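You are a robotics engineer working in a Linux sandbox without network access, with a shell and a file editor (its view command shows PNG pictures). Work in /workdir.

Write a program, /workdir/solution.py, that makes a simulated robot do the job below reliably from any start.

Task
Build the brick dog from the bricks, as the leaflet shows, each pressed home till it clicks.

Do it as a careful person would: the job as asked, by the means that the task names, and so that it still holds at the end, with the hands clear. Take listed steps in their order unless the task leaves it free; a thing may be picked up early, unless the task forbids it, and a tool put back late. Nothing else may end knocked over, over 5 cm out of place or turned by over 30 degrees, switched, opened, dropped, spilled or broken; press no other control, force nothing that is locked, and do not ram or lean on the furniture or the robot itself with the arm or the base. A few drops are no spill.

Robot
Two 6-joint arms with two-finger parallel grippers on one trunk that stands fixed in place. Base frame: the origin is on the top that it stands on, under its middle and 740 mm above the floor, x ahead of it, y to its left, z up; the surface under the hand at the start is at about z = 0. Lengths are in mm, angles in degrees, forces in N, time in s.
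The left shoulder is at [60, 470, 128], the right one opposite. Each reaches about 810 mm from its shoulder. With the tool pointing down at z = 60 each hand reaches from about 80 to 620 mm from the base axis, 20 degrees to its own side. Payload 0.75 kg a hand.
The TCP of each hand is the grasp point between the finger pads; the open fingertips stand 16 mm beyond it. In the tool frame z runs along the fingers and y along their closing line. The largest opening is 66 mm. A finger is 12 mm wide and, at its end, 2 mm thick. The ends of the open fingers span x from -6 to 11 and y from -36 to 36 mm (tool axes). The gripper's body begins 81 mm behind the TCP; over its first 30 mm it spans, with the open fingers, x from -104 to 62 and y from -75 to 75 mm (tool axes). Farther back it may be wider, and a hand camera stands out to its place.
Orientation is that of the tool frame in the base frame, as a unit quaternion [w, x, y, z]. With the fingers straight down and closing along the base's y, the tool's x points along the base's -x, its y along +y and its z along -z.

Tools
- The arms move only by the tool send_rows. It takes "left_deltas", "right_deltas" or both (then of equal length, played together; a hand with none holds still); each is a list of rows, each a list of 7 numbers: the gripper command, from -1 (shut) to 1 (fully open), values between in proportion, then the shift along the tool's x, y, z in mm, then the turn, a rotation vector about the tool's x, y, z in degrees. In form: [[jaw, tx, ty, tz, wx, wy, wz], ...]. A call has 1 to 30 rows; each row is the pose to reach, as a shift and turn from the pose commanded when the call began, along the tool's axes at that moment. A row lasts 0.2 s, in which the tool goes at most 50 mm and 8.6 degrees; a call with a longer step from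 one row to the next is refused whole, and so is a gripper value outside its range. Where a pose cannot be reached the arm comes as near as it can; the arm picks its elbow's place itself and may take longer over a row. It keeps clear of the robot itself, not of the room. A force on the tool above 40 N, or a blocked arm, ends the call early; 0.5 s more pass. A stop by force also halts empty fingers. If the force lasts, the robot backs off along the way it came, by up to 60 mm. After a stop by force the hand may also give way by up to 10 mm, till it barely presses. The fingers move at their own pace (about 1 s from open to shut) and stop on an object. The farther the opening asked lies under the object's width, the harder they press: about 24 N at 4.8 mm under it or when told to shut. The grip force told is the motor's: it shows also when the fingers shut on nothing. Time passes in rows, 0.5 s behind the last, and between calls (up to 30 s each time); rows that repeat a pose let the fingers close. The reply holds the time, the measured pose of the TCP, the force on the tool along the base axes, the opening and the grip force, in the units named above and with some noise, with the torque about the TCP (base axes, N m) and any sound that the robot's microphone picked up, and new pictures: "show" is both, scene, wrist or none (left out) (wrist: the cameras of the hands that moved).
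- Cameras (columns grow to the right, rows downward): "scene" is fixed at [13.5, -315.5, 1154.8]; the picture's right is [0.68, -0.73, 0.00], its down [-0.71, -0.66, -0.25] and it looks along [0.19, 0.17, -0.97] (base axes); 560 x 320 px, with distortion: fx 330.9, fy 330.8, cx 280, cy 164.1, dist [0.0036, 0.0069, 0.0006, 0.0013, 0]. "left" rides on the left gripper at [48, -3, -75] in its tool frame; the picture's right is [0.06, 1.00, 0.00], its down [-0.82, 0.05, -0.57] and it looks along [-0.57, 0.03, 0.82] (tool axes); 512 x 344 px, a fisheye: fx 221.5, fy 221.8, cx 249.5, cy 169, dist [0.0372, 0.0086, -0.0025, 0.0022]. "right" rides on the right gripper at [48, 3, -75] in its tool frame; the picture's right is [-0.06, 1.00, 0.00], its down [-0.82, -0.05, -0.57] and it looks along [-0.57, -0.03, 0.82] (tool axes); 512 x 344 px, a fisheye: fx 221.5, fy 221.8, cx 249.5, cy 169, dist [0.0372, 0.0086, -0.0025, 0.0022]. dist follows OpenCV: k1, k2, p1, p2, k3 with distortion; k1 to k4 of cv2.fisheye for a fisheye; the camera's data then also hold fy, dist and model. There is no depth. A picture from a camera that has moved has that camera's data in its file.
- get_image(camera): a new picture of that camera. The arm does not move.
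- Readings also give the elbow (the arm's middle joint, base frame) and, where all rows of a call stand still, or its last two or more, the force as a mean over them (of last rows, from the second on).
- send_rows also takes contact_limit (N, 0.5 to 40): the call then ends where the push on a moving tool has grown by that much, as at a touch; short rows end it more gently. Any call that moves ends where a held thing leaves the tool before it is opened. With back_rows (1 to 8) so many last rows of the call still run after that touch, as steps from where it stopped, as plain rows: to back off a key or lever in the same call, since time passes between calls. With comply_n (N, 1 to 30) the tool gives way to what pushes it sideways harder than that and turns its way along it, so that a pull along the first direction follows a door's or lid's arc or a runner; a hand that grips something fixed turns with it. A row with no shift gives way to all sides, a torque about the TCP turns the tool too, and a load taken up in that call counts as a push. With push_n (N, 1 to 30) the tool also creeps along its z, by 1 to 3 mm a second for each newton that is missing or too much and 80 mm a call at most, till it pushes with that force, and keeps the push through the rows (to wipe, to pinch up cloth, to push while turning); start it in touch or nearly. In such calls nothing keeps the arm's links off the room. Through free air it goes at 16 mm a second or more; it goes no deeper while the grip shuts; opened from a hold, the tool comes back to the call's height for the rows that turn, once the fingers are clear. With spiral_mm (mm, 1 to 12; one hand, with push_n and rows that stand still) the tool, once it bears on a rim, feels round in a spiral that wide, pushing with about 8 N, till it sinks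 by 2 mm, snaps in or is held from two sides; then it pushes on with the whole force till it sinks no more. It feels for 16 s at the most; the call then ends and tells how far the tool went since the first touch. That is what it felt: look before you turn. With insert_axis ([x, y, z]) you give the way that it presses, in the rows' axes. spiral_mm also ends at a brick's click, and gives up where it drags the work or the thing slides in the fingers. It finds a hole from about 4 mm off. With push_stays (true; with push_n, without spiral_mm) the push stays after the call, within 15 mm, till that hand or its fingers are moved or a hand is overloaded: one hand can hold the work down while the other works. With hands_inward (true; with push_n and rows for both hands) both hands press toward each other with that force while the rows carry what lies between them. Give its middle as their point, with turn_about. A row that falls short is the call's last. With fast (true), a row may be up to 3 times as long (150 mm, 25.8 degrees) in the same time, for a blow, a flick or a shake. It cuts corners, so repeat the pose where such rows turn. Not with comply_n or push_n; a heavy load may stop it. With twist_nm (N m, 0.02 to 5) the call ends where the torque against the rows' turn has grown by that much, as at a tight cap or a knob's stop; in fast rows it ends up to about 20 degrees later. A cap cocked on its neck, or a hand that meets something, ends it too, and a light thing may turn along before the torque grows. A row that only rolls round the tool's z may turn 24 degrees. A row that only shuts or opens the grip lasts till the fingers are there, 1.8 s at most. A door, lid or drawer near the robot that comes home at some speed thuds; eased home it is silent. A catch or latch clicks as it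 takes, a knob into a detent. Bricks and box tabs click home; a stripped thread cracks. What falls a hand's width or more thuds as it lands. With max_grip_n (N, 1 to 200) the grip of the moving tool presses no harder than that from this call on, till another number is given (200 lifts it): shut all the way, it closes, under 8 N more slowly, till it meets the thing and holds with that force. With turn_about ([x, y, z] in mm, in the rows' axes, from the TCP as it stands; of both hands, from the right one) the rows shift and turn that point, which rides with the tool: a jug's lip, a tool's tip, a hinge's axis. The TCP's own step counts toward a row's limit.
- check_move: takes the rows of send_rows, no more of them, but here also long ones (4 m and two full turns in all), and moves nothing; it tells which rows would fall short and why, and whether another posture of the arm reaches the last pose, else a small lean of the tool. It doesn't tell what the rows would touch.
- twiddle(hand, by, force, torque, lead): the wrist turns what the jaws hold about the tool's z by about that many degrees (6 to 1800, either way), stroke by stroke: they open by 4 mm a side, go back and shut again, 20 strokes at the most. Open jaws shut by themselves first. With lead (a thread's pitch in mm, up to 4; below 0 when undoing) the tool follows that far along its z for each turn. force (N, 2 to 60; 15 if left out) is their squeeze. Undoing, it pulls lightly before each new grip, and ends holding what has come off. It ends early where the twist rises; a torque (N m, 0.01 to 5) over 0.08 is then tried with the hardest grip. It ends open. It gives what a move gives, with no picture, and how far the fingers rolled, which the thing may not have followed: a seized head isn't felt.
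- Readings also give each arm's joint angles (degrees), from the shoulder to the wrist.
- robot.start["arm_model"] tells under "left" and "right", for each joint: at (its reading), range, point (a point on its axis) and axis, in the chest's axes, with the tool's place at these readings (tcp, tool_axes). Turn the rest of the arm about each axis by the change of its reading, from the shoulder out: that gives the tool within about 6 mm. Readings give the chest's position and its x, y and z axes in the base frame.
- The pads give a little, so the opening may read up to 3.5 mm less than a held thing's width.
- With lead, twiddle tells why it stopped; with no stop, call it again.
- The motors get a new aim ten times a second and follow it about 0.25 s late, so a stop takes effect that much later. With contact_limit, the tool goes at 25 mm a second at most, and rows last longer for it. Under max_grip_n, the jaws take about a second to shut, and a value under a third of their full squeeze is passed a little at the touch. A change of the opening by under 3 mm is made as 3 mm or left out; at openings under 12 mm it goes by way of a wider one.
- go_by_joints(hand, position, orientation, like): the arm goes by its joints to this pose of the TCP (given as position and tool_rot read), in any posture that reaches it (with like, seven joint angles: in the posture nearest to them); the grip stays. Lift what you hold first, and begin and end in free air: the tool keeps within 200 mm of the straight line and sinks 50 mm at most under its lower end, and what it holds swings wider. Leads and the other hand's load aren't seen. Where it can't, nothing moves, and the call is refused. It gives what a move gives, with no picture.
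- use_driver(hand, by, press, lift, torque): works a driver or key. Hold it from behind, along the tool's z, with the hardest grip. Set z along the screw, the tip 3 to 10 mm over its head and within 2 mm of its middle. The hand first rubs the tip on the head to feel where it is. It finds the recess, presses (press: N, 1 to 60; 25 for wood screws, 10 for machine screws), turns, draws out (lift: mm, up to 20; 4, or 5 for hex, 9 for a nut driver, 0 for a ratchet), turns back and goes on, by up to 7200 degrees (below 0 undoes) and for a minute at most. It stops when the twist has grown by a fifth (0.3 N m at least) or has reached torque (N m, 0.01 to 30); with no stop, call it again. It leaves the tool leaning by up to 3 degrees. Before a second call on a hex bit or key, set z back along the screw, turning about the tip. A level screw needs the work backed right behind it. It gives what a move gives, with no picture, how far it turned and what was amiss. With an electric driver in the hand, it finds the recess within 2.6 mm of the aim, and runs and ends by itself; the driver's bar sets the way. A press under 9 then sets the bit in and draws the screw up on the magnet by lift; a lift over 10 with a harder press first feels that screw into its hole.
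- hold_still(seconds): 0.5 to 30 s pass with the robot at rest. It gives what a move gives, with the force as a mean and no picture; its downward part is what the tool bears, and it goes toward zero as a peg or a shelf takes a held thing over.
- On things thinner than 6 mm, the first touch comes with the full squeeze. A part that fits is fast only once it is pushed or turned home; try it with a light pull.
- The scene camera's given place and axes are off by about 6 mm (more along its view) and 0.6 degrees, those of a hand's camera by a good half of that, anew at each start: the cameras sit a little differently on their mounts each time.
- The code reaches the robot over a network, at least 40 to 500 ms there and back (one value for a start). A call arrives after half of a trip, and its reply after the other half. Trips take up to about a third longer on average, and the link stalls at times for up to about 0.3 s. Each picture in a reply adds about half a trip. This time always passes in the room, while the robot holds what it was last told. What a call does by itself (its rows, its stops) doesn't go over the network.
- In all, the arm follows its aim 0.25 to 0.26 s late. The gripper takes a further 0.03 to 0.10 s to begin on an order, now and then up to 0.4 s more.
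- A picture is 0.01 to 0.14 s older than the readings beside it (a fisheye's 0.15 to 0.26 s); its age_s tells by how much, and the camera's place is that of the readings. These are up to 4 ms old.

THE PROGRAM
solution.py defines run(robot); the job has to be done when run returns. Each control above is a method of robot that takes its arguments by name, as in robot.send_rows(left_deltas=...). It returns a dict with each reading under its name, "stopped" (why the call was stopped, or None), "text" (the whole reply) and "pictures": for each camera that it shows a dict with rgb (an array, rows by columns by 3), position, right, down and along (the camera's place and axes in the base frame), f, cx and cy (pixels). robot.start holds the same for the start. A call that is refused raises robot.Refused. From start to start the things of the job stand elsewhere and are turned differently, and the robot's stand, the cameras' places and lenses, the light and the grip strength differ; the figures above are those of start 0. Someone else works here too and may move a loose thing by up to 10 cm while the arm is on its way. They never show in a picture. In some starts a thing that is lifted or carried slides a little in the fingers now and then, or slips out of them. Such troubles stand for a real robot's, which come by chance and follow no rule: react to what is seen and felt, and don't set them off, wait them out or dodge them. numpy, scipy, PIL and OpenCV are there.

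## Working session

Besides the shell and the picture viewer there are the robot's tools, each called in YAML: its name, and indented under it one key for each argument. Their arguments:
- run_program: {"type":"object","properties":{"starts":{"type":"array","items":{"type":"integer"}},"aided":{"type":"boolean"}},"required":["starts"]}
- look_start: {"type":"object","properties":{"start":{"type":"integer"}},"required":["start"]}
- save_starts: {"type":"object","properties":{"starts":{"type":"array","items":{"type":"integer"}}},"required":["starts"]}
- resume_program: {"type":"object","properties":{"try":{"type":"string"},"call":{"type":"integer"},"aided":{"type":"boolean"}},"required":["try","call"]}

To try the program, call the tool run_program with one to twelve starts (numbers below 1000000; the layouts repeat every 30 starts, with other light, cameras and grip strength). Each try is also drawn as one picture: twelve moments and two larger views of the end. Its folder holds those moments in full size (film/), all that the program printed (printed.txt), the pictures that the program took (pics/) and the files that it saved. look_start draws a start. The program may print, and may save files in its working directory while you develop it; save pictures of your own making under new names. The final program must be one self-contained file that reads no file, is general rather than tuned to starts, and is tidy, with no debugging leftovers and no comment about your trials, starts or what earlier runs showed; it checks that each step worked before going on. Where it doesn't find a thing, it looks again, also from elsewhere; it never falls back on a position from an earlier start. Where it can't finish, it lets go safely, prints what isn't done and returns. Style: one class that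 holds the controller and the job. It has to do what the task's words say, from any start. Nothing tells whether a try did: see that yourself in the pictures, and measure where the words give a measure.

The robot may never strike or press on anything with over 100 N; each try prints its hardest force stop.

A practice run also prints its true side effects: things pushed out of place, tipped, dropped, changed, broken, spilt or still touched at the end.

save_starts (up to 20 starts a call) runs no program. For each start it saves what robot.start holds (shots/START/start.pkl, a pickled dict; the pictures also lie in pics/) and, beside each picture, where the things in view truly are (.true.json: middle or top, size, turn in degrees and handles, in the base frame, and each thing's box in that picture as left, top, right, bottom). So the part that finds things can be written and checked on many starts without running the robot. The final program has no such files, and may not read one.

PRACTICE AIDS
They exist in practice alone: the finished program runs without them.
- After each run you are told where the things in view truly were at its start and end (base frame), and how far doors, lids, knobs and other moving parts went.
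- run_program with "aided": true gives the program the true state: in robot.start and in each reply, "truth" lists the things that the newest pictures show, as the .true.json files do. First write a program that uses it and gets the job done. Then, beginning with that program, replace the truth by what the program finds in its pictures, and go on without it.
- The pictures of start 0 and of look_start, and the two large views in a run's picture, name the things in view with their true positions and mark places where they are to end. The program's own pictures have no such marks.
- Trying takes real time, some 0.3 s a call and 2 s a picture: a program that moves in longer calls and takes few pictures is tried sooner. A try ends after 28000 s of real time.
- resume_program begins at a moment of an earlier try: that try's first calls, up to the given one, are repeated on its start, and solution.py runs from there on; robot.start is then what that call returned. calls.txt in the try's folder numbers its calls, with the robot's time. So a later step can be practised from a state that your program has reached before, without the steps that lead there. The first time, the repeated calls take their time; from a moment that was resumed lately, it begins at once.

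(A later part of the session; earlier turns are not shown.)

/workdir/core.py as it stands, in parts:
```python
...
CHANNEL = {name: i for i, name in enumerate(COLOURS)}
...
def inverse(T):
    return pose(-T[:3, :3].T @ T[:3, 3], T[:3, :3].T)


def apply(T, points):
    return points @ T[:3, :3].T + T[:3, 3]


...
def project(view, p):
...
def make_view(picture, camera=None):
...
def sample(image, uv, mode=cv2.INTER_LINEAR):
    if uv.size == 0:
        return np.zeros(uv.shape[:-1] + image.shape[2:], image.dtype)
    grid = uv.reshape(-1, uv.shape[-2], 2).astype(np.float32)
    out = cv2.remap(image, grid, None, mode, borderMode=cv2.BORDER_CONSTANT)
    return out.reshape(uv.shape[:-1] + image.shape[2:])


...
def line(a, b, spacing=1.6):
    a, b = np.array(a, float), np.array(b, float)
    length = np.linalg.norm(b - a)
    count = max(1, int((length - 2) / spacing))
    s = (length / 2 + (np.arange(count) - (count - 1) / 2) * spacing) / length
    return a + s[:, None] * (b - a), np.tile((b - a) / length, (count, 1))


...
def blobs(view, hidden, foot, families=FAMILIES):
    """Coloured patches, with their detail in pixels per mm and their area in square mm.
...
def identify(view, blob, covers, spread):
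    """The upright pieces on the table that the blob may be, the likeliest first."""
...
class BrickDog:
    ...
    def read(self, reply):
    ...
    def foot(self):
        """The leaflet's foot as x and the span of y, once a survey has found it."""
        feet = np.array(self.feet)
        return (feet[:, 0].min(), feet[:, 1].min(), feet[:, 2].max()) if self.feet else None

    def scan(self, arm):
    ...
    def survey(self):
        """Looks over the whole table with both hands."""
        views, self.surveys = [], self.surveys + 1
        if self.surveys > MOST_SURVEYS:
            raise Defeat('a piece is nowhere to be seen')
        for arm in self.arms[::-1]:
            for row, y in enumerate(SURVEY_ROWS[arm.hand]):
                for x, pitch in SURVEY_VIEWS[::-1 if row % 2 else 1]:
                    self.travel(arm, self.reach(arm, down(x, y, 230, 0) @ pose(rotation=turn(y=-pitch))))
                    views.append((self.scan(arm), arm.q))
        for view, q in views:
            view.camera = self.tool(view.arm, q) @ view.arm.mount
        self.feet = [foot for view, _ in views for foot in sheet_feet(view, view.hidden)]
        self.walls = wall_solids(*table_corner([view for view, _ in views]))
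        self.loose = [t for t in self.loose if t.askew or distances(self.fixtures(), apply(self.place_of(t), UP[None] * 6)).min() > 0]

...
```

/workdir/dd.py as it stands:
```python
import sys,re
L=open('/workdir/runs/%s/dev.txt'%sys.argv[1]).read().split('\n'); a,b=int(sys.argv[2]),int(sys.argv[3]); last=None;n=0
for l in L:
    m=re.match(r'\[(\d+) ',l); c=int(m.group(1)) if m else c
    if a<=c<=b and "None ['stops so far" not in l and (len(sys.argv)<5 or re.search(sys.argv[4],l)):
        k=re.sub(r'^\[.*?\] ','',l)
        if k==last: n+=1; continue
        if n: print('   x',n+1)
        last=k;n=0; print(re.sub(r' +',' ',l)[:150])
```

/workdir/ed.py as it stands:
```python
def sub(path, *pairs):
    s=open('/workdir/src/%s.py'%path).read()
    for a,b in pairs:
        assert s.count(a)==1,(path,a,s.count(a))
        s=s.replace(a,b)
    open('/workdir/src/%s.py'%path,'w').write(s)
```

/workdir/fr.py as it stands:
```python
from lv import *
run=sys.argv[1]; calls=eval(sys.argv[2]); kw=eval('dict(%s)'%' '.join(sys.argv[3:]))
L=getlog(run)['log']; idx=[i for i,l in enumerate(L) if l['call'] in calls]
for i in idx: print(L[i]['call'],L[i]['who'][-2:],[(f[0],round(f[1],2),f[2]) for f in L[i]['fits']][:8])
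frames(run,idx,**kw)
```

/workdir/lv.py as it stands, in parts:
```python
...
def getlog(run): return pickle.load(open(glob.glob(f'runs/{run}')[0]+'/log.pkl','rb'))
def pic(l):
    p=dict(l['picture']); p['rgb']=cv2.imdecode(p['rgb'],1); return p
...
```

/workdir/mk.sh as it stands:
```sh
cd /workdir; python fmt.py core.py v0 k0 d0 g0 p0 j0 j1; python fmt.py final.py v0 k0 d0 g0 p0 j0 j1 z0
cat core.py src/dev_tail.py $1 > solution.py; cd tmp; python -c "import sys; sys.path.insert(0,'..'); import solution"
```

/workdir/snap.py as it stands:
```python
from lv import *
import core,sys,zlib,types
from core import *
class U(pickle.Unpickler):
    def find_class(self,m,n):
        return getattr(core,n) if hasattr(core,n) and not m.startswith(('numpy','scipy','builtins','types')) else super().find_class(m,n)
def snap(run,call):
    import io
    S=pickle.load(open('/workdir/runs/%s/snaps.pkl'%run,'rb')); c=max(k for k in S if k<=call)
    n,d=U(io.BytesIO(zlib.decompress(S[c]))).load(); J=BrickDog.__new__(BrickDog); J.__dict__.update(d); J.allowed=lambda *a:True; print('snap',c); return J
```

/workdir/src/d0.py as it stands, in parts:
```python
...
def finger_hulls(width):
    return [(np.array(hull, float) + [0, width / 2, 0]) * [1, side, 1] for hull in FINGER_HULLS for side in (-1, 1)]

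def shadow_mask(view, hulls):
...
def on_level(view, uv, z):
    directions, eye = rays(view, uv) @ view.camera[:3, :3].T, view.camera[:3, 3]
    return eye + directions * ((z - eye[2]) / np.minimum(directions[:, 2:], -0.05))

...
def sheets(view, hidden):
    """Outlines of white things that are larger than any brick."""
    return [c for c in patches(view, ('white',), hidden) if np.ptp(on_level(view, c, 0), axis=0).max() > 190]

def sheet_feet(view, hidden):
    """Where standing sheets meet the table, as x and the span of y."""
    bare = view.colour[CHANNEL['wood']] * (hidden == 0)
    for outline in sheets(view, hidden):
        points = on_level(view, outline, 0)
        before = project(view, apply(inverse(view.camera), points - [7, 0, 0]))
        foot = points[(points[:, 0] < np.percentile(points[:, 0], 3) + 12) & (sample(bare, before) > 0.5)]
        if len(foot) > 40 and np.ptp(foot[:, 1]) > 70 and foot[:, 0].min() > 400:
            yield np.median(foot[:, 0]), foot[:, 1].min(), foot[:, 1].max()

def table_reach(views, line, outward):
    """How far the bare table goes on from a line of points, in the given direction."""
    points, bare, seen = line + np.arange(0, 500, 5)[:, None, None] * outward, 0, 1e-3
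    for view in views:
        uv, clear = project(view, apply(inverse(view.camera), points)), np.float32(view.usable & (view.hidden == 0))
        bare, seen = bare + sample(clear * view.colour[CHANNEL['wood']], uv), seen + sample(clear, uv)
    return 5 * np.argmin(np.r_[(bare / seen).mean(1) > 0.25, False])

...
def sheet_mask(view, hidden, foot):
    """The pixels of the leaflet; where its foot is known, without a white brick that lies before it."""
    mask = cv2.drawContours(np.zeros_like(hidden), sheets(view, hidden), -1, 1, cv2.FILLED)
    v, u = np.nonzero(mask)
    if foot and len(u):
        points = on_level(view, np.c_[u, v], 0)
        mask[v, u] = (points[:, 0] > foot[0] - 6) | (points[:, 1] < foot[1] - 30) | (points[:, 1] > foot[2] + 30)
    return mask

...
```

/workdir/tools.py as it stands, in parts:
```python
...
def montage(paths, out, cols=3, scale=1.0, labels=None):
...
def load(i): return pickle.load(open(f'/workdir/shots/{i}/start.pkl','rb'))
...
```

run_program:
  starts: [55,51,45,73,48,50]

```text
start 55: the program ran to its end; ended at 1469 s after 564 calls; force stops 1, the hardest at 40 N; side effects: none; picture: runs/038_start55/film.png
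truly, at the start (base frame, mm): green base plate middle [259.0, 8.0, 5.0], turned -92.0 degrees; white two-by-four brick middle [240.0, 189.0, 12.0], turned 46.0 degrees; white two-by-four brick middle [384.0, -145.0, 12.0], turned 146.0 degrees; red round brick middle [336.0, -239.0, 12.0], turned 103.0 degrees; orange two-by-two brick middle [312.0, -301.0, 12.0], turned -147.0 degrees; orange two-by-two brick middle [497.0, -265.0, 12.0], turned -100.0 degrees; white two-by-eight brick middle [312.0, 257.0, 12.0], turned -82.0 degrees; orange two-by-two brick middle [52.0, -207.0, 12.0], turned 153.0 degrees; black two-by-three brick middle [360.0, 34.0, 12.0], turned 81.0 degrees; orange two-by-three brick middle [210.0, 421.0, 12.0], turned 87.0 degrees; orange two-by-two sloped brick middle [367.0, 125.0, 12.0], turned 105.0 degrees; blue two-by-three building plate middle [39.0, -93.0, 5.0], turned 110.0 degrees; white one-by-two brick middle [420.0, 205.0, 12.0], turned 80.0 degrees; white two-by-four brick middle [406.0, -49.0, 12.0], turned 48.0 degrees; orange two-by-four brick middle [524.0, 319.0, 12.0], turned 140.0 degrees; black round plate middle [440.0, -240.0, 5.0], turned 17.0 degrees
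truly, at the end (base frame, mm): green base plate middle [253.0, -13.0, 5.0], turned -92.0 degrees; white two-by-four brick middle [254.0, 19.0, 18.0], turned 178.0 degrees; white two-by-four brick middle [251.0, -77.0, 18.0], turned 178.0 degrees; red round brick middle [255.0, 67.0, 18.0], turned 178.0 degrees; orange two-by-two brick middle [251.0, -77.0, 37.0], turned -92.0 degrees; orange two-by-two brick middle [253.0, 3.0, 140.0], turned -2.0 degrees; white two-by-eight brick middle [252.0, -29.0, 57.0], turned -92.0 degrees; orange two-by-two brick middle [251.0, -77.0, 76.0], turned 178.0 degrees; black two-by-three brick middle [252.0, -37.0, 76.0], turned 88.0 degrees; orange two-by-two sloped brick middle [251.0, -77.0, 95.0], turned 88.0 degrees; white one-by-two brick middle [250.0, -85.0, 114.0], turned -2.0 degrees; white two-by-four brick middle [254.0, 19.0, 101.0], turned 88.0 degrees; orange two-by-four brick middle [253.0, 3.0, 121.0], turned -2.0 degrees; black round plate middle [254.0, 35.0, 114.0], turned -2.0 degrees; black two-by-two sloped brick middle [285.0, 2.0, 140.0], turned -2.0 degrees; black two-by-two sloped brick middle [221.0, 4.0, 140.0], turned 178.0 degrees
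The dog is built, and every piece has been pressed home.
parts 18 joints 18 sounds 20 t 1468.4 cpu 80

start 51: the program ran to its end; ended at 1520 s after 592 calls; force stops 0; side effects: none; picture: runs/038_start51/film.png
truly, at the start (base frame, mm): green base plate middle [149.0, -83.0, 5.0], turned 99.0 degrees; white two-by-four brick middle [399.0, -181.0, 12.0], turned -128.0 degrees; white two-by-four brick middle [304.0, -62.0, 12.0], turned 166.0 degrees; red round brick middle [48.0, -211.0, 12.0], turned -8.0 degrees; orange two-by-two brick middle [392.0, -37.0, 12.0], turned 92.0 degrees; orange two-by-two brick middle [452.0, -311.0, 12.0], turned -167.0 degrees; white two-by-eight brick middle [183.0, 76.0, 12.0], turned 5.0 degrees; orange two-by-two brick middle [220.0, -279.0, 12.0], turned -87.0 degrees; black two-by-three brick middle [377.0, 46.0, 12.0], turned 156.0 degrees; orange two-by-three brick middle [318.0, 141.0, 12.0], turned -95.0 degrees; orange two-by-two sloped brick middle [255.0, 222.0, 12.0], turned 19.0 degrees; blue two-by-three building plate middle [251.0, -424.0, 5.0], turned -11.0 degrees; white one-by-two brick middle [46.0, 75.0, 12.0], turned -10.0 degrees; white two-by-four brick middle [291.0, -194.0, 12.0], turned -113.0 degrees; orange two-by-four brick middle [247.0, 389.0, 12.0], turned 178.0 degrees; black round plate middle [211.0, -225.0, 5.0], turned 76.0 degrees
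truly, at the end (base frame, mm): green base plate middle [153.0, -88.0, 5.0], turned 100.0 degrees; white two-by-four brick middle [164.0, -151.0, 18.0], turned -170.0 degrees; white two-by-four brick middle [148.0, -56.0, 101.0], turned -80.0 degrees; red round brick middle [140.0, -9.0, 18.0], turned -80.0 degrees; orange two-by-two brick middle [164.0, -151.0, 37.0], turned 10.0 degrees; orange two-by-two brick middle [150.0, -72.0, 140.0], turned -170.0 degrees; white two-by-eight brick middle [156.0, -104.0, 57.0], turned 100.0 degrees; orange two-by-two brick middle [164.0, -151.0, 76.0], turned -80.0 degrees; black two-by-three brick middle [157.0, -111.0, 76.0], turned 100.0 degrees; orange two-by-two sloped brick middle [164.0, -151.0, 95.0], turned 100.0 degrees; white one-by-two brick middle [166.0, -159.0, 114.0], turned 10.0 degrees; white two-by-four brick middle [148.0, -56.0, 18.0], turned -170.0 degrees; orange two-by-four brick middle [150.0, -72.0, 121.0], turned -170.0 degrees; black round plate middle [145.0, -41.0, 114.0], turned 100.0 degrees; black two-by-two sloped brick middle [182.0, -67.0, 140.0], turned 10.0 degrees; black two-by-two sloped brick middle [119.0, -78.0, 140.0], turned -170.0 degrees
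The dog is built, and every piece has been pressed home.
parts 18 joints 18 sounds 18 t 1519.7 cpu 82

start 45: the program ran to its end; ended at 1401 s after 626 calls; force stops 0; side effects: none; picture: runs/038_start45/film.png
truly, at the start (base frame, mm): green base plate middle [238.0, -52.0, 5.0], turned 131.0 degrees; white two-by-four brick middle [140.0, -215.0, 12.0], turned 83.0 degrees; red round brick middle [347.0, -344.0, 12.0], turned -162.0 degrees; orange two-by-two brick middle [237.0, -228.0, 12.0], turned 66.0 degrees; orange two-by-two brick middle [205.0, -333.0, 12.0], turned -114.0 degrees; white two-by-eight brick middle [68.0, 138.0, 12.0], turned -68.0 degrees; orange two-by-two brick middle [418.0, -148.0, 12.0], turned -97.0 degrees; black two-by-three brick middle [397.0, 25.0, 12.0], turned 124.0 degrees; orange two-by-three brick middle [348.0, 100.0, 12.0], turned 136.0 degrees; orange two-by-two sloped brick middle [384.0, 237.0, 12.0], turned -68.0 degrees; blue two-by-three building plate middle [460.0, -216.0, 5.0], turned 161.0 degrees; white one-by-two brick middle [265.0, 268.0, 12.0], turned -26.0 degrees; white two-by-four brick middle [400.0, -77.0, 12.0], turned -124.0 degrees; orange two-by-four brick middle [455.0, 364.0, 12.0], turned -112.0 degrees; black round plate middle [340.0, -279.0, 5.0], turned -1.0 degrees; orange two-by-two brick middle [413.0, 146.0, 12.0], turned 85.0 degrees
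truly, at the end (base frame, mm): green base plate middle [233.0, -67.0, 5.0], turned 129.0 degrees; white two-by-four brick middle [213.0, -42.0, 101.0], turned 129.0 degrees; white two-by-four brick middle [213.0, -43.0, 18.0], turned 39.0 degrees; red round brick middle [183.0, -5.0, 18.0], turned -51.0 degrees; orange two-by-two brick middle [274.0, -117.0, 37.0], turned 39.0 degrees; orange two-by-two brick middle [274.0, -117.0, 76.0], turned -51.0 degrees; white two-by-eight brick middle [243.0, -80.0, 57.0], turned -51.0 degrees; orange two-by-two brick middle [213.0, -43.0, 37.0], turned -141.0 degrees; black two-by-three brick middle [248.0, -86.0, 76.0], turned 129.0 degrees; orange two-by-three brick middle [218.0, -49.0, 76.0], turned 129.0 degrees; orange two-by-two sloped brick middle [274.0, -117.0, 95.0], turned 129.0 degrees; blue two-by-three building plate middle [218.0, -49.0, 89.0], turned 129.0 degrees; white one-by-two brick middle [279.0, -123.0, 114.0], turned 39.0 degrees; white two-by-four brick middle [274.0, -117.0, 18.0], turned -141.0 degrees; orange two-by-four brick middle [223.0, -55.0, 121.0], turned 39.0 degrees; black round plate middle [203.0, -30.0, 114.0], turned 129.0 degrees
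The dog is built, and every piece has been pressed home.
parts 18 joints 18 sounds 18 t 1401.3 cpu 77

start 73: the program ran to its end; ended at 1352 s after 591 calls; force stops 0; side effects: none; picture: runs/038_start73/film.png
truly, at the start (base frame, mm): green base plate middle [392.0, -146.0, 5.0], turned -71.0 degrees; white two-by-four brick middle [162.0, -291.0, 12.0], turned -51.0 degrees; white two-by-four brick middle [173.0, -155.0, 12.0], turned -2.0 degrees; red round brick middle [264.0, -271.0, 12.0], turned 35.0 degrees; orange two-by-two brick middle [391.0, -427.0, 12.0], turned -44.0 degrees; orange two-by-two brick middle [277.0, -395.0, 12.0], turned 90.0 degrees; white two-by-eight brick middle [346.0, 52.0, 12.0], turned -89.0 degrees; orange two-by-two brick middle [167.0, -571.0, 12.0], turned 116.0 degrees; black two-by-three brick middle [246.0, -29.0, 12.0], turned 30.0 degrees; orange two-by-three brick middle [404.0, 14.0, 12.0], turned 114.0 degrees; orange two-by-two sloped brick middle [285.0, 231.0, 12.0], turned -162.0 degrees; blue two-by-three building plate middle [307.0, -475.0, 5.0], turned -174.0 degrees; white one-by-two brick middle [157.0, -2.0, 12.0], turned 75.0 degrees; white two-by-four brick middle [419.0, -329.0, 12.0], turned 145.0 degrees; orange two-by-four brick middle [241.0, 163.0, 12.0], turned 179.0 degrees; black round plate middle [374.0, -518.0, 5.0], turned 36.0 degrees
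truly, at the end (base frame, mm): green base plate middle [392.0, -149.0, 5.0], turned -70.0 degrees; white two-by-four brick middle [381.0, -119.0, 18.0], turned -160.0 degrees; white two-by-four brick middle [381.0, -119.0, 101.0], turned 110.0 degrees; red round brick middle [364.0, -74.0, 18.0], turned 110.0 degrees; orange two-by-two brick middle [381.0, -119.0, 37.0], turned -70.0 degrees; orange two-by-two brick middle [414.0, -210.0, 37.0], turned 110.0 degrees; white two-by-eight brick middle [397.0, -164.0, 57.0], turned -70.0 degrees; orange two-by-two brick middle [387.0, -134.0, 140.0], turned -160.0 degrees; black two-by-three brick middle [400.0, -172.0, 76.0], turned 110.0 degrees; orange two-by-three brick middle [384.0, -127.0, 76.0], turned -70.0 degrees; orange two-by-two sloped brick middle [414.0, -210.0, 95.0], turned 110.0 degrees; blue two-by-three building plate middle [384.0, -127.0, 89.0], turned -70.0 degrees; white one-by-two brick middle [417.0, -217.0, 114.0], turned -160.0 degrees; white two-by-four brick middle [414.0, -210.0, 18.0], turned -160.0 degrees; orange two-by-four brick middle [387.0, -134.0, 121.0], turned 20.0 degrees; black round plate middle [376.0, -104.0, 114.0], turned 110.0 degrees
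The dog is built, and every piece has been pressed home.
parts 18 joints 18 sounds 18 t 1351.7 cpu 94

start 48: the program ran to its end; ended at 1549 s after 637 calls; force stops 1, the hardest at 43 N; side effects: none; picture: runs/038_start48/film.png
truly, at the start (base frame, mm): green base plate middle [410.0, 34.0, 5.0], turned 138.0 degrees; white two-by-four brick middle [340.0, -291.0, 12.0], turned 174.0 degrees; white two-by-four brick middle [406.0, -160.0, 12.0], turned 171.0 degrees; red round brick middle [242.0, -124.0, 12.0], turned -106.0 degrees; orange two-by-two brick middle [486.0, -212.0, 12.0], turned -111.0 degrees; orange two-by-two brick middle [421.0, -288.0, 12.0], turned -150.0 degrees; white two-by-eight brick middle [222.0, 24.0, 12.0], turned -130.0 degrees; orange two-by-two brick middle [158.0, -270.0, 12.0], turned -83.0 degrees; black two-by-three brick middle [341.0, -107.0, 12.0], turned -92.0 degrees; orange two-by-three brick middle [209.0, 224.0, 12.0], turned -51.0 degrees; orange two-by-two sloped brick middle [386.0, 318.0, 12.0], turned 45.0 degrees; blue two-by-three building plate middle [326.0, -355.0, 5.0], turned 118.0 degrees; white one-by-two brick middle [96.0, 320.0, 12.0], turned -88.0 degrees; white two-by-four brick middle [390.0, -360.0, 12.0], turned -81.0 degrees; orange two-by-four brick middle [355.0, 205.0, 12.0], turned 73.0 degrees; black round plate middle [355.0, -229.0, 5.0], turned -131.0 degrees
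truly, at the end (base frame, mm): green base plate middle [400.0, 39.0, 5.0], turned 141.0 degrees; white two-by-four brick middle [450.0, -1.0, 18.0], turned -129.0 degrees; white two-by-four brick middle [376.0, 60.0, 18.0], turned -129.0 degrees; red round brick middle [339.0, 90.0, 18.0], turned -129.0 degrees; orange two-by-two brick middle [387.0, 49.0, 140.0], turned -129.0 degrees; orange two-by-two brick middle [450.0, -1.0, 37.0], turned -129.0 degrees; white two-by-eight brick middle [413.0, 29.0, 57.0], turned -39.0 degrees; orange two-by-two brick middle [450.0, -1.0, 76.0], turned -39.0 degrees; black two-by-three brick middle [419.0, 24.0, 76.0], turned -39.0 degrees; orange two-by-three brick middle [382.0, 55.0, 76.0], turned -40.0 degrees; orange two-by-two sloped brick middle [450.0, -1.0, 95.0], turned 141.0 degrees; blue two-by-three building plate middle [382.0, 54.0, 89.0], turned -40.0 degrees; white one-by-two brick middle [456.0, -7.0, 114.0], turned 51.0 degrees; white two-by-four brick middle [375.0, 59.0, 101.0], turned -40.0 degrees; orange two-by-four brick middle [388.0, 49.0, 121.0], turned 50.0 degrees; black round plate middle [363.0, 70.0, 114.0], turned 140.0 degrees
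The dog is built, and every piece has been pressed home.
parts 18 joints 18 sounds 20 t 1548.7 cpu 97

start 50: the program ran to its end; ended at 1371 s after 343 calls; force stops 0; side effects: none; picture: runs/038_start50/film.png
truly, at the start (base frame, mm): green base plate middle [335.0, -229.0, 5.0], turned -87.0 degrees; white two-by-four brick middle [178.0, -272.0, 12.0], turned -153.0 degrees; white two-by-four brick middle [346.0, -598.0, 12.0], turned -28.0 degrees; red round brick middle [292.0, -93.0, 12.0], turned 82.0 degrees; orange two-by-two brick middle [426.0, -181.0, 12.0], turned 3.0 degrees; orange two-by-two brick middle [441.0, -298.0, 12.0], turned -171.0 degrees; white two-by-eight brick middle [493.0, -253.0, 12.0], turned -92.0 degrees; orange two-by-two brick middle [345.0, -369.0, 12.0], turned -18.0 degrees; black two-by-three brick middle [480.0, -87.0, 12.0], turned 31.0 degrees; orange two-by-three brick middle [402.0, -52.0, 12.0], turned 74.0 degrees; orange two-by-two sloped brick middle [559.0, 139.0, 12.0], turned -1.0 degrees; blue two-by-three building plate middle [418.0, -437.0, 5.0], turned 93.0 degrees; white one-by-two brick middle [166.0, 188.0, 12.0], turned 112.0 degrees; white two-by-four brick middle [269.0, -421.0, 12.0], turned -150.0 degrees; orange two-by-four brick middle [365.0, 117.0, 12.0], turned -42.0 degrees; black round plate middle [446.0, -585.0, 5.0], turned 121.0 degrees
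truly, at the end (base frame, mm): green base plate middle [332.0, -232.0, 5.0], turned -85.0 degrees; white two-by-four brick middle [178.0, -272.0, 12.0], turned -153.0 degrees; white two-by-four brick middle [337.0, -296.0, 18.0], turned 5.0 degrees; red round brick middle [326.0, -152.0, 18.0], turned 95.0 degrees; orange two-by-two brick middle [329.0, -200.0, 37.0], turned -176.0 degrees; orange two-by-two brick middle [328.0, -418.0, 12.0], turned 0.0 degrees; white two-by-eight brick middle [480.0, -247.0, 12.0], turned -105.0 degrees; orange two-by-two brick middle [337.0, -296.0, 38.0], turned 5.0 degrees; black two-by-three brick middle [480.0, -87.0, 12.0], turned 31.0 degrees; orange two-by-three brick middle [402.0, -52.0, 12.0], turned 74.0 degrees; orange two-by-two sloped brick middle [559.0, 139.0, 12.0], turned -1.0 degrees; blue two-by-three building plate middle [418.0, -437.0, 5.0], turned 93.0 degrees; white one-by-two brick middle [166.0, 188.0, 12.0], turned 112.0 degrees; white two-by-four brick middle [330.0, -200.0, 18.0], turned -175.0 degrees; orange two-by-four brick middle [365.0, 117.0, 12.0], turned -42.0 degrees; black round plate middle [446.0, -585.0, 5.0], turned 121.0 degrees
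Not finished: gave up on the white 2x8. Not on yet: white 2x8, orange 2x3, black 2x3, orange 2x2, blue plate, orange slope, white 2x4, white 1x2, orange 2x4, black round, orange 2x2, black slope, black slope.
parts 5 joints 5 sounds 5 t 1370.9 cpu 310
```

```bash
cd /workdir; python dd.py 038_start50 0 2000 "plan|SETB|put down|DONE|moved|gone|SURV" | cut -c1-170 | head -50; for s in 55 51 45 73 48; do echo == $s; python dd.py 038_start$s 0 2000 "SETB|STRAY|reply|moved|TOP|rejected|UNSEEN|CONFIRM|settle" | cut -c1-150 | head -14; done
```

```text
[26 79] SURVEYED known 16 unknown 13 foot [ 480. -882. 580.]
[26 79] plan white 2x4 [ 346. -602.17 -28.38] right cost 0.0/0.0 (0, 0, 0, 0) 
[49 130] DONE 0 white 2x4 pushes 0 pops 0 asks 0
[49 130] plan white 2x4 [ 268.48 -423.93 29.65] right cost 0.0/0.0 (0, 0, 0, 0) 
[74 190] DONE 1 white 2x4 pushes 0 pops 0 asks 0
[74 190] plan red round [292.48 -94.23 -9.83] right cost 0.0/0.0 (90, 0, 0, 0) 
[111 290] DONE 2 red round pushes 0 pops 0 asks 0
[111 290] plan orange 2x2 [ 345.36 -372.26 -18.39] right cost 0.0/0.0 (0, 0, 0, 0) 
[133 345] DONE 3 orange 2x2 pushes 0 pops 0 asks 0
[133 345] plan orange 2x2 [ 427.32 -183. 1.68] right cost 0.6/0.0 (180, 0, 0, 0) 
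[156 404] DONE 4 orange 2x2 pushes 0 pops 0 asks 0
[185 526] SURVEYED known 11 unknown 19 foot [ 481. -891. 580.]
[242 776] SETBACK the white 2x8 stands nowhere on the table
[291 1055] SETBACK there is no way to grasp the white 2x8
[291 1055] plan orange 2x2 [ 433.29 -297.71 0.21] right cost 0.8/0.0 (180, 0, 0, 0) 
[300 1084] put down orange 2x2 
[308 1117] SETBACK there is no way to grasp the white 2x8
== 55
[9 20] dog moved [257.69 -2.13 88.28] [260.56 2.97 87.94]
[445 1163] dog moved [254.21 6.65 447.61] [254.08 -2.16 87.41]
[511 1343] reply ['heard: pop']
[514 1351] dog moved [252.68 -4.72 87.91] [252.07 -12.71 87.62]
[514 1351] TOP PRESS 15 standing [-0.24 -0.08 0.03 0.03 0.7 0.06]
[523 1366] reply ['stopped in row 1 (left hand): the force on the tool passed its limit at 40 N (the readings are from after the stop); the commanded 
[528 1373] TOP PRESS 16 standing [ 0.39 -0.23 -0.85 0.41 -0.25 0.21]
[530 1379] reply ['heard: click']
[557 1447] TOP PRESS 17 standing [ 0.07 0.33 -1.09 -0.11 1.22 -0.56]
[559 1453] reply ['heard: click']
== 51
[252 649] dog moved [146.17 -80.26 457.97] [151.23 -79.33 99.28]
[471 1204] dog moved [150.4 -76.08 100.18] [151.58 -85.1 99.97]
== 45
[307 673] dog moved [236.65 -61.93 490.29] [236.6 -58.28 131.13]
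[307 673] rejected black 2x3 0.66 301 [-2.79 -0.08 -4.53 -0.14 0.58 -0.08]
[309 678] SETBACK the black 2x3 is not under the fingers
== 73
[544 1228] TOP PRESS 16 standing [-0.02 -0.06 0.35 0.17 0.8 -0.37]
[546 1233] reply ['heard: click']
== 48
[99 256] UNSEEN dog [('held', 0.56, 197)]
[308 773] rejected base 0.57 1689 [ 1.06 0.14 -3.92 0.05 -0.14 -0.06]
[308 773] UNSEEN dog [('held', 0.57, 274), ('base', 0.57, 1689)]
[308 773] SETBACK the plate is not where it was
[451 1085] reply ['heard: click']
[503 1227] settle False 4 [-0.61 0.73 -1.38 0.43 -0.06 -0.23] [0.8, -1.2, 5.5] [0.12, 0.2, -0.04] [ 0.13 -0.28 -0.27 -0.28 -0.18 0.48]
[573 1403] reply ["left hand out of reach, approached as far as the arm can: row 7 (row 7: the arm can't take that pose from this posture; short by 2.
[595 1470] reply ['heard: click']
[596 1473] reply ['heard: pop']
[597 1475] rejected base 0.49 1695 [-0.1 3.14 2.14 2.1 -0. 0.37]
[597 1475] UNSEEN dog [('held', 0.51, 140), ('base', 0.49, 1695)]
[601 1485] TOP PRESS 15 standing [ 0.85 0.04 1.36 -0.1 0.1 0.17]
[617 1511] reply ['stopped in row 1 (left hand): the force on the tool passed its limit at 43 N (the readings are from after the stop); the commanded 
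[622 1517] TOP PRESS 17 standing [ 0.7 0.96 -2.27 -0.63 -0.36 -1.61]
```

```bash
cd /workdir && cat lv.py | head -40; cat > t28.py <<'E'
from snap import *
import sys
np.set_printoptions(suppress=True,precision=0,linewidth=160)
J=snap('038_start50',160); print(np.array(J.feet))
E
python t28.py; python fr.py 038_start50 "(4,6,7,8,9,10,11,12,13)" "S=1"
```

```text
from dev import *
import sys,glob
exec(open('src/v0.py').read())
def getlog(run): return pickle.load(open(glob.glob(f'runs/{run}')[0]+'/log.pkl','rb'))
def pic(l):
    p=dict(l['picture']); p['rgb']=cv2.imdecode(p['rgb'],1); return p
def frames(run,idx=None,out='tmp/a.png',box=None,S=1,cols=3,dots=True):
    L=getlog(run)['log']; ims=[];lab=[]
    for i in (idx if idx is not None else range(len(L))):
        l=L[i]; v=Record(rgb=pic(l)['rgb'])
        ims.append(overlay(v,[f[-1][::1 if S>1 else 3] for f in l['fits']] if dots else [],S,box)); lab.append('%d c%d %s'%(i%len(L),l['call'],l['who'][-1][:6]))
    montage(ims,out,cols,labels=lab)
if __name__=='__main__': frames(sys.argv[1],**eval('dict(%s)'%' '.join(sys.argv[2:])))
snap 156
[[ 480. -333. -193.]
 [ 482. -322. -194.]
 [ 483. -333. -196.]
 [ 483. -320. -188.]
 [ 484. -320. -190.]
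 [ 482. -322. -190.]
 [ 483. -321. -196.]
 [ 909. -882. -609.]
 [ 752. -793. -611.]
 [ 541. -464. -348.]
 [ 915. -811. -610.]
 [ 751. -729. -592.]
 [ 482. -316. -180.]
 [ 918. -857. -643.]
 [ 752. -847. -623.]
 [ 542. -464. -302.]
 [ 913.  -12.  402.]
 [ 753.   49.  411.]
 [ 546.  467.  580.]
 [ 749.  154.  434.]
 [ 910.   23.  406.]
 [ 752.   93.  435.]]
6 ['survey', 'scan'] [('base', 0.41, 2595), ('white 2x4', 0.53, 412), ('black slope', 0.74, 200), ('orange 2x2', 0.49, 254), ('orange 2x3', 0.54, 339), ('orange 2x2', 0.61, 252), ('red round', 0.49, 211)]
7 ['survey', 'scan'] [('base', 0.47, 1712), ('black 2x3', 0.52, 336), ('orange 2x2', 0.56, 246), ('orange 2x2', 0.62, 252), ('orange 2x2', 0.61, 247), ('orange 2x3', 0.57, 340), ('orange 2x4', 0.64, 416)]
8 ['survey', 'scan'] [('base', 0.37, 1506), ('white 2x4', 0.51, 426), ('black slope', 0.62, 206), ('orange 2x2', 0.55, 250), ('orange 2x3', 0.55, 337), ('red round', 0.52, 215)]
9 ['survey', 'scan'] [('base', 0.38, 1864), ('black 2x3', 0.51, 336), ('black slope', 0.62, 208), ('orange 2x2', 0.53, 254), ('orange 2x3', 0.53, 339), ('red round', 0.46, 213)]
10 ['survey', 'scan'] [('base', 0.37, 1843), ('white 2x4', 0.43, 409), ('orange 2x2', 0.61, 252), ('orange 2x2', 0.61, 250), ('orange 2x2', 0.52, 252)]
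11 ['survey', 'scan'] [('base', 0.36, 1572), ('white 2x4', 0.42, 397), ('orange 2x2', 0.55, 247), ('orange 2x2', 0.52, 227)]
12 ['survey', 'scan'] [('base', 0.49, 1120), ('white 2x4', 0.5, 417), ('orange 2x2', 0.63, 252), ('orange 2x2', 0.64, 253), ('orange 2x3', 0.52, 332)]
13 ['survey', 'scan'] [('base', 0.43, 2533), ('white 2x4', 0.54, 401), ('orange 2x2', 0.57, 252), ('orange 2x2', 0.56, 252), ('red round', 0.5, 214)]
```

View /workdir/tmp/a.png

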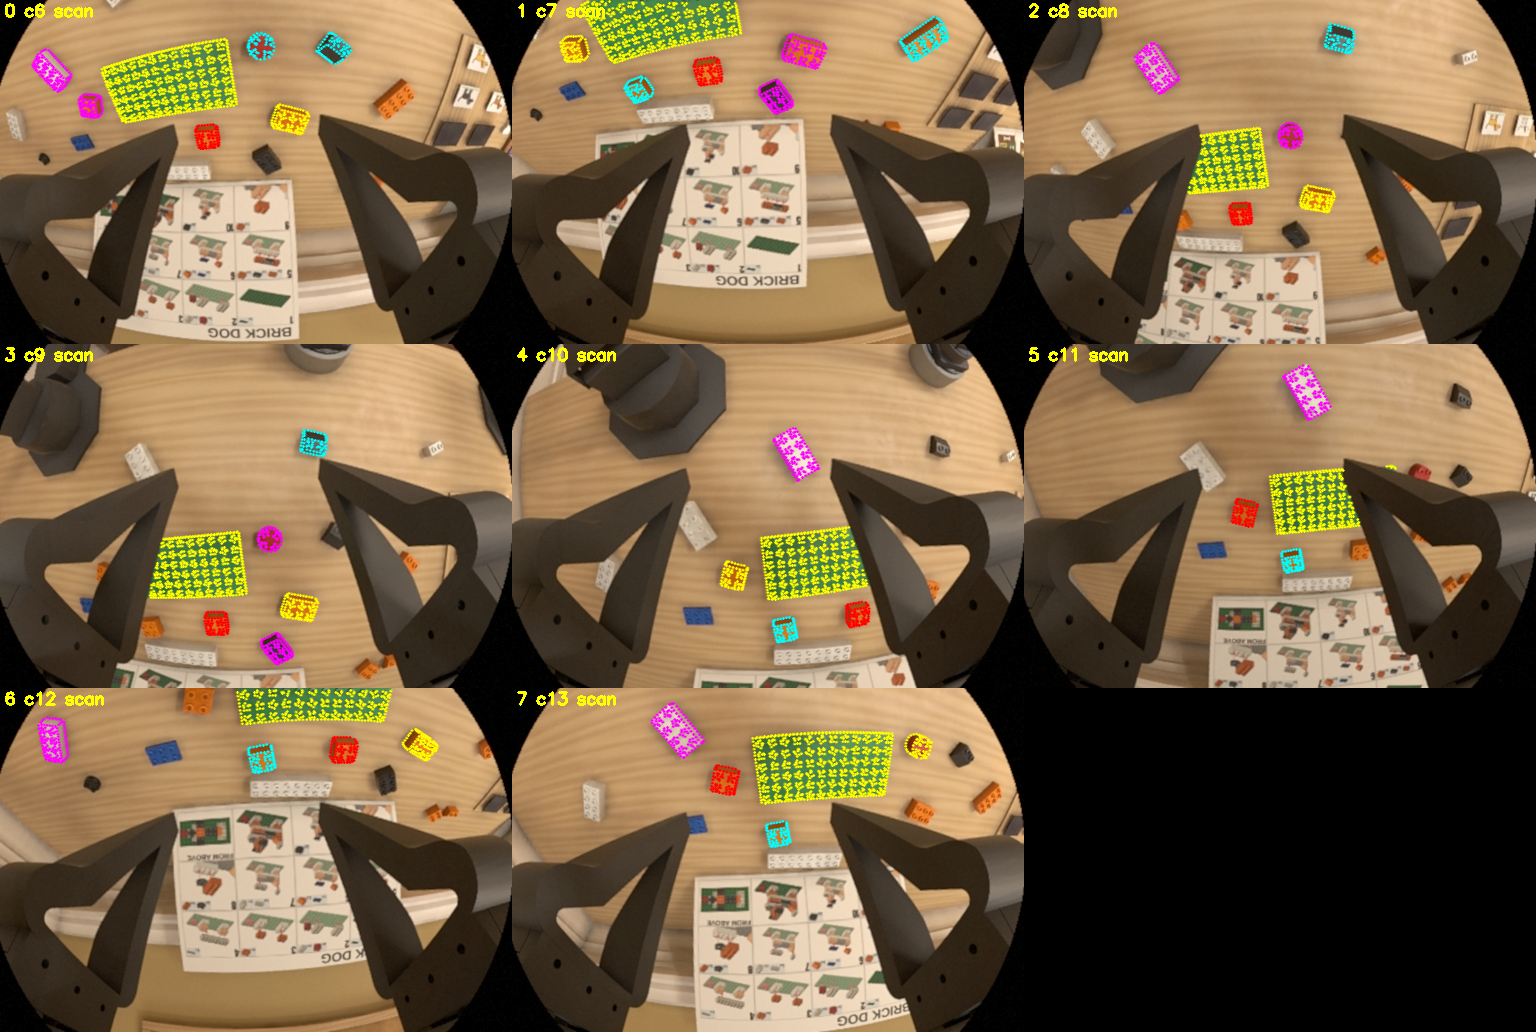

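```bash
cd /workdir && export OMP_NUM_THREADS=1 OPENBLAS_NUM_THREADS=1 && grep -n "foot" src/*.py | grep -v "^src/[cer]" | cut -c1-170; python - <<'E'
from ed import sub
s=open('/workdir/src/d0.py').read()
a=s.index('def sheet_feet('); b=s.index('def table_reach(')
s=s[:a]+'''def sheet_feet(views):
    """Where standing sheets meet the table, as x and the span of y. A shorter edge just before a foot is a brick's."""
    points = np.zeros((0, 3))
    for view in views:
        bare = view.colour[CHANNEL['wood']] * (view.hidden == 0)
        for outline in sheets(view, view.hidden):
            rim = on_level(view, outline, 0)
            before = project(view, apply(inverse(view.camera), rim - [7, 0, 0]))
            points = np.vstack([points, rim[(sample(bare, before) > 0.5) & (np.abs(rim[:, 0] - 520) < 120)]])
    while len(points):
        lines = [points[np.abs(points[:, 0] - x) < 7] for x in range(400, 641, 2)]
        lines = [line[np.argsort(line[:, 1])] for line in lines]
        runs = [run for line in lines for run in np.split(line, np.flatnonzero(np.diff(line[:, 1]) > 140) + 1)]
        run = max(runs, key=lambda run: np.minimum(np.diff(run[:, 1]), 3).sum())
        if np.minimum(np.diff(run[:, 1]), 3).sum() < 70:
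            return
        yield np.median(run[:, 0]), run[0, 1], run[-1, 1]
        points = points[(points[:, 1] < run[0, 1] - 20) | (points[:, 1] > run[-1, 1] + 20)]

'''+s[b:]
open('/workdir/src/d0.py','w').write(s)
sub('d0',('''        points = on_level(view, np.c_[u, v], 0)
        mask[v, u] = (points[:, 0] > foot[0] - 6) | (points[:, 1] < foot[1] - 30) | (points[:, 1] > foot[2] + 30)
''','''        mask[v, u] = on_level(view, np.c_[u, v], 0)[:, 0] > foot - 6
'''),('where its foot is known, without a white brick that lies before it','where the x of its foot is known, without a white brick that lies before it'))
sub('j0',('''        """The leaflet's foot as x and the span of y, once a survey has found it."""
        feet = np.array(self.feet)
        return (feet[:, 0].min(), feet[:, 1].min(), feet[:, 2].max()) if self.feet else None
''','''        """The x of the leaflet's foot, once a survey has found it."""
        return self.feet[0][0] if self.feet else None
'''))
sub('j1',("self.feet = [foot for view, _ in views for foot in sheet_feet(view, view.hidden)]","self.feet = list(sheet_feet([view for view, _ in views]))"))
E
sh mk.sh; cat > t29.py <<'E'
from snap import *
import glob
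np.set_printoptions(suppress=True,precision=0,linewidth=160)
F=pickle.load(open('tmp/feet.pkl','rb'))
def views_of(L):
    V=[]
    for l in L:
        v=core.make_view(pic(l),l['camera']); v.hidden=core.shadow_mask(v,[apply(l['tool'],h) for h in finger_hulls(l['width'])]); V.append(v)
    return V
if __name__=='__main__':
  for f in sorted(glob.glob('runs/0*/log.pkl')):
    run=f.split('/')[1]
    if int(run[:3])<26: continue
    L=[l for l in getlog(run)['log'] if 'survey' in l['who']][:20]
    if len(L)==20 and 'tool' in L[0]: print(run,np.array(F[int(run.split('start')[1])%30]),*np.array(list(core.sheet_feet(views_of(L)))),flush=True)
E
timeout 550 python t29.py
```

```text
src/d0.py:85:        foot = points[(points[:, 0] < np.percentile(points[:, 0], 3) + 12) & (sample(bare, before) > 0.5)]
src/d0.py:86:        if len(foot) > 40 and np.ptp(foot[:, 1]) > 70 and foot[:, 0].min() > 400:
src/d0.py:87:            yield np.median(foot[:, 0]), foot[:, 1].min(), foot[:, 1].max()
src/d0.py:102:def sheet_mask(view, hidden, foot):
src/d0.py:103:    """The pixels of the leaflet; where its foot is known, without a white brick that lies before it."""
src/d0.py:106:    if foot and len(u):
src/d0.py:108:        mask[v, u] = (points[:, 0] > foot[0] - 6) | (points[:, 1] < foot[1] - 30) | (points[:, 1] > foot[2] + 30)
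src/d0.py:111:def blobs(view, hidden, foot, families=FAMILIES):
src/d0.py:114:    sheet = sheet_mask(view, hidden, foot)
src/d0.py:126:                         sure=touching[spans.argmax(0)] == 0, cut=(blocked[v, u] if foot else touching).mean())
src/dev_tail.py:49:                             held=arm.held and arm.held.kind,grip=getattr(arm,'grip',None),who=[f.name for f in traceback.extract_stack()[-5:-1]],foot=
src/dev_tail.py:91:        super().survey(); self.say('SURVEYED known',sum(t.known for t in self.loose),'unknown',sum(not t.known for t in self.loose),'foot',np.round(sel
src/g0.py:65:    foot = pose((x - 3, (y_from + y_to) / 2, 0), turn(y=LEAFLET_LEAN))
src/g0.py:66:    return solid(foot @ pose((100, 0, 0)), (100, (y_to - y_from) / 2 + 5), 300)
src/j0.py:243:    def foot(self):
src/j0.py:244:        """The leaflet's foot as x and the span of y, once a survey has found it."""
src/j0.py:255:        for blob in sorted(blobs(view, view.hidden, self.foot()), key=lambda blob: blob.cut):
src/j0.py:314:        return solids + self.walls + [leaflet_solid(*foot) for foot in self.feet]
src/j1.py:15:        self.feet = [foot for view, _ in views for foot in sheet_feet(view, view.hidden)]
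src/j1.py:92:        for blob in blobs(view, view.covered, self.foot(), sorted({family(kind), (shape(kind).colour,)})):
026_start11 [ 526. -240.  176.] [ 533. -278.  187.] [ 535.  670. 1128.]
026_start3 [ 488. -408.  -16.] [ 489. -417.   38.] [480. 524. 984.]
026_start5 [ 522. -288.   84.] [ 539. -302.  131.]
026_start9 [ 558. -384.   40.] [ 540. -396.   63.] [554. 560. 931.]
027_start10 [ 546. -320.  104.] [ 548. -336.  110.] [546. 618. 913.]
027_start2 [ 534. -268.  132.] [ 538. -318.  148.] [556. 659. 953.]
027_start7 [ 544. -144.   60.] [ 543. -379.   62.]
027_start8 [ 462. -224.  192.] [ 493. -258.  203.] [ 501.  698. 1076.]
029_start0 [ 476. -344.   72.] [ 483. -387.   74.] [ 497.  566. 1006.]
029_start17 [ 530. -384. -172.] [ 525. -403.   52.] [551. 557. 988.]
029_start28 [ 534. -444. -200.] [ 535. -469.  -22.] [552. 460. 909.]
029_start4 [ 528. -312.  108.] [ 538. -334.  116.]
029_start7 [ 544. -144.   60.] [ 543. -376.   64.]
029_start8 [ 462. -224.  192.] [ 494. -263.  202.] [ 505.  696. 1088.]
031_start1 [ 538. -216.   32.] [ 527. -286.  175.] [ 532.  660. 1099.]
031_start12 [ 480. -216.    4.] [ 485. -272.  192.] [ 500.  618. 1069.]
031_start16 [ 530. -340.   76.] [ 524. -347.  121.]
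031_start23 [ 540. -308.  120.] [ 526. -326.  137.] [ 547.  622. 1077.]
037_start1 [ 538. -216.   32.] [ 529. -284.  177.] [ 531.  660. 1093.]
037_start14 [ 482. -208.  208.] [ 490. -222.  249.] [ 484.  725. 1023.] [ 428. -799. -620.]
037_start23 [ 540. -308.  120.] [ 528. -327.  141.] [ 542.  624. 1082.]
037_start6 [ 548. -292.   76.] [ 547. -341.  110.] [ 549.  612. 1054.]
038_start45 [540. -20. 168.] [ 541. -270.  171.]
038_start48 [ 526. -264.  152.] [ 540. -285.  169.] [ 545.  676. 1117.]
038_start50 [ 550. -452.  -32.] [ 544. -472.  -38.] [547. 467. 589.]
038_start51 [ 560. -104.   92.] [ 530. -287.  168.] [ 542.  669. 1134.]
038_start55 [ 472. -148.  280.] [ 480. -190.  280.] [ 497.  711. 1043.]
038_start73 [ 528. -388.    8.] [ 538. -418.   28.]
```

```bash
cd /workdir && export OMP_NUM_THREADS=1 OPENBLAS_NUM_THREADS=1 && cat > t30.py <<'E'
from t29 import *
np.set_printoptions(suppress=True,precision=1,linewidth=160)
L=getlog('038_start50')['log']; ims=[]
for l in L:
    if l['call']>290: break
    if np.linalg.norm(l['camera'][:2,3]-[493,-253])>220 or l['held']: continue
    v=views_of([l])[0]; out=None
    for b in core.blobs(v,v.hidden,544):
        if np.linalg.norm(b.point[:2]-[493,-253])<45 and b.colours[0]=='white':
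            G=core.identify(v,b,[],(5,5,2,1,1,5))
            out=(b.point[:2],round(b.cut,2),round(b.area),{k:round(m,1) for k,m in b.misfits.items() if '2x8' in k},[(g.kind,round(g.fit.match,2)) for g in G[:1]])
    print(l['call'],l['who'][-2],l['camera'][:3,3].round(),out)
    if out and len(ims)<6 and l['call']>150: ims.append(np.where((v.colour[CHANNEL['white']]>.5)[...,None],[255,0,255],v.rgb).astype(np.uint8))
montage(ims,'tmp/a.png',3)
E
timeout 550 python t30.py | head -40
```

```text
112 approach [ 307. -355.  178.] None
113 approach [ 308. -355.  151.] None
115 advance [ 306. -355.  119.] None
135 approach [ 469. -189.  178.] (array([ 483.7, -263.6]), np.float64(0.45), 2839, {'white 2x8': np.float64(1.6)}, [('white 2x8', 0.61)])
136 approach [ 468. -186.  154.] (array([ 483.1, -261.6]), np.float64(0.44), 3017, {'white 2x8': np.float64(1.4)}, [('white 2x8', 0.64)])
138 advance [ 468. -186.  119.] (array([ 479.2, -253.2]), np.float64(0.4), 1758, {'white 2x8': np.float64(7.6)}, [])
160 look_at [ 525. -158.  249.] None
188 look_at [ 544. -144.  245.] (array([ 495.1, -251.3]), np.float64(0.03), 5656, {'white 2x8': np.float64(2.2)}, [('white 2x8', 0.52)])
190 look_at [ 531. -152.  245.] (array([ 491.9, -211.2]), np.float64(0.43), 1509, {'white 2x8': np.float64(6.5)}, [('white 2x4', 0.6)])
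191 look_at [ 308. -298.  179.] None
195 look_at [ 337. -365.  180.] (array([ 490.6, -259.8]), np.float64(0.14), 5890, {'white 2x8': np.float64(2.1)}, [])
196 look_at [ 318. -156.  182.] None
202 look_at [ 542. -140.  255.] (array([ 497. , -244.8]), np.float64(0.38), 4518, {'white 2x8': np.float64(2.0)}, [('white 2x8', 0.4)])
208 look_at [ 563. -127.  177.] (array([ 492. , -210.3]), np.float64(0.27), 1463, {'white 2x8': np.float64(10.1)}, [])
213 look_at [ 580. -105.  153.] None
222 look_at [ 448. -117.  184.] None
227 look_at [ 305. -245.  183.] None
228 look_at [ 522. -351.  253.] None
229 look_at [ 518. -346.  217.] None
236 look_at [ 554. -143.  272.] None
239 look_at [ 343. -312.  178.] None
242 look_at [ 312. -250.  179.] None
243 look_at [ 302. -254.  244.] None
244 look_at [ 430. -341.  211.] (array([ 529.2, -234.5]), np.float64(0.0), 121, {'white 2x8': np.float64(7.3)}, [])
246 look_at [ 479. -389.  207.] None
248 look_at [ 469. -329.  209.] None
250 look_at [ 429. -314.  218.] (array([ 488.4, -281.7]), np.float64(0.04), 13571, {'white 2x8': np.float64(29.8)}, [])
251 look_at [ 473. -306.  217.] (array([ 486.9, -259.3]), np.float64(0.12), 13794, {'white 2x8': np.float64(25.8)}, [])
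253 look_at [ 452. -251.  219.] None
255 look_at [ 365. -248.  244.] None
257 look_at [ 329. -198.  244.] (array([ 496.2, -215. ]), np.float64(0.16), 6912, {'white 2x8': np.float64(7.0)}, [])
259 look_at [ 441. -268.  227.] (array([ 499.4, -251.2]), np.float64(0.19), 10741, {'white 2x8': np.float64(22.6)}, [])
260 look_at [ 482. -256.  220.] (array([ 492.5, -231.1]), np.float64(0.23), 9258, {'white 2x8': np.float64(18.9)}, [])
263 look_at [ 453. -203.  223.] (array([ 499.5, -293.2]), np.float64(0.07), 19755, {'white 2x8': np.float64(54.3)}, [])
266 look_at [ 509. -248.  211.] (array([ 490.1, -279.3]), np.float64(0.16), 17994, {'white 2x8': np.float64(57.1)}, [])
267 look_at [ 512. -229.  211.] (array([ 499.6, -291.8]), np.float64(0.19), 21776, {'white 2x8': np.float64(56.9)}, [])
268 look_at [ 512. -239.  211.] (array([ 496.5, -297.2]), np.float64(0.1), 24359, {'white 2x8': np.float64(70.0)}, [])
271 look_at [ 415. -397.  213.] None
272 look_at [ 457. -398.  209.] None
274 look_at [ 446. -339.  212.] None
```

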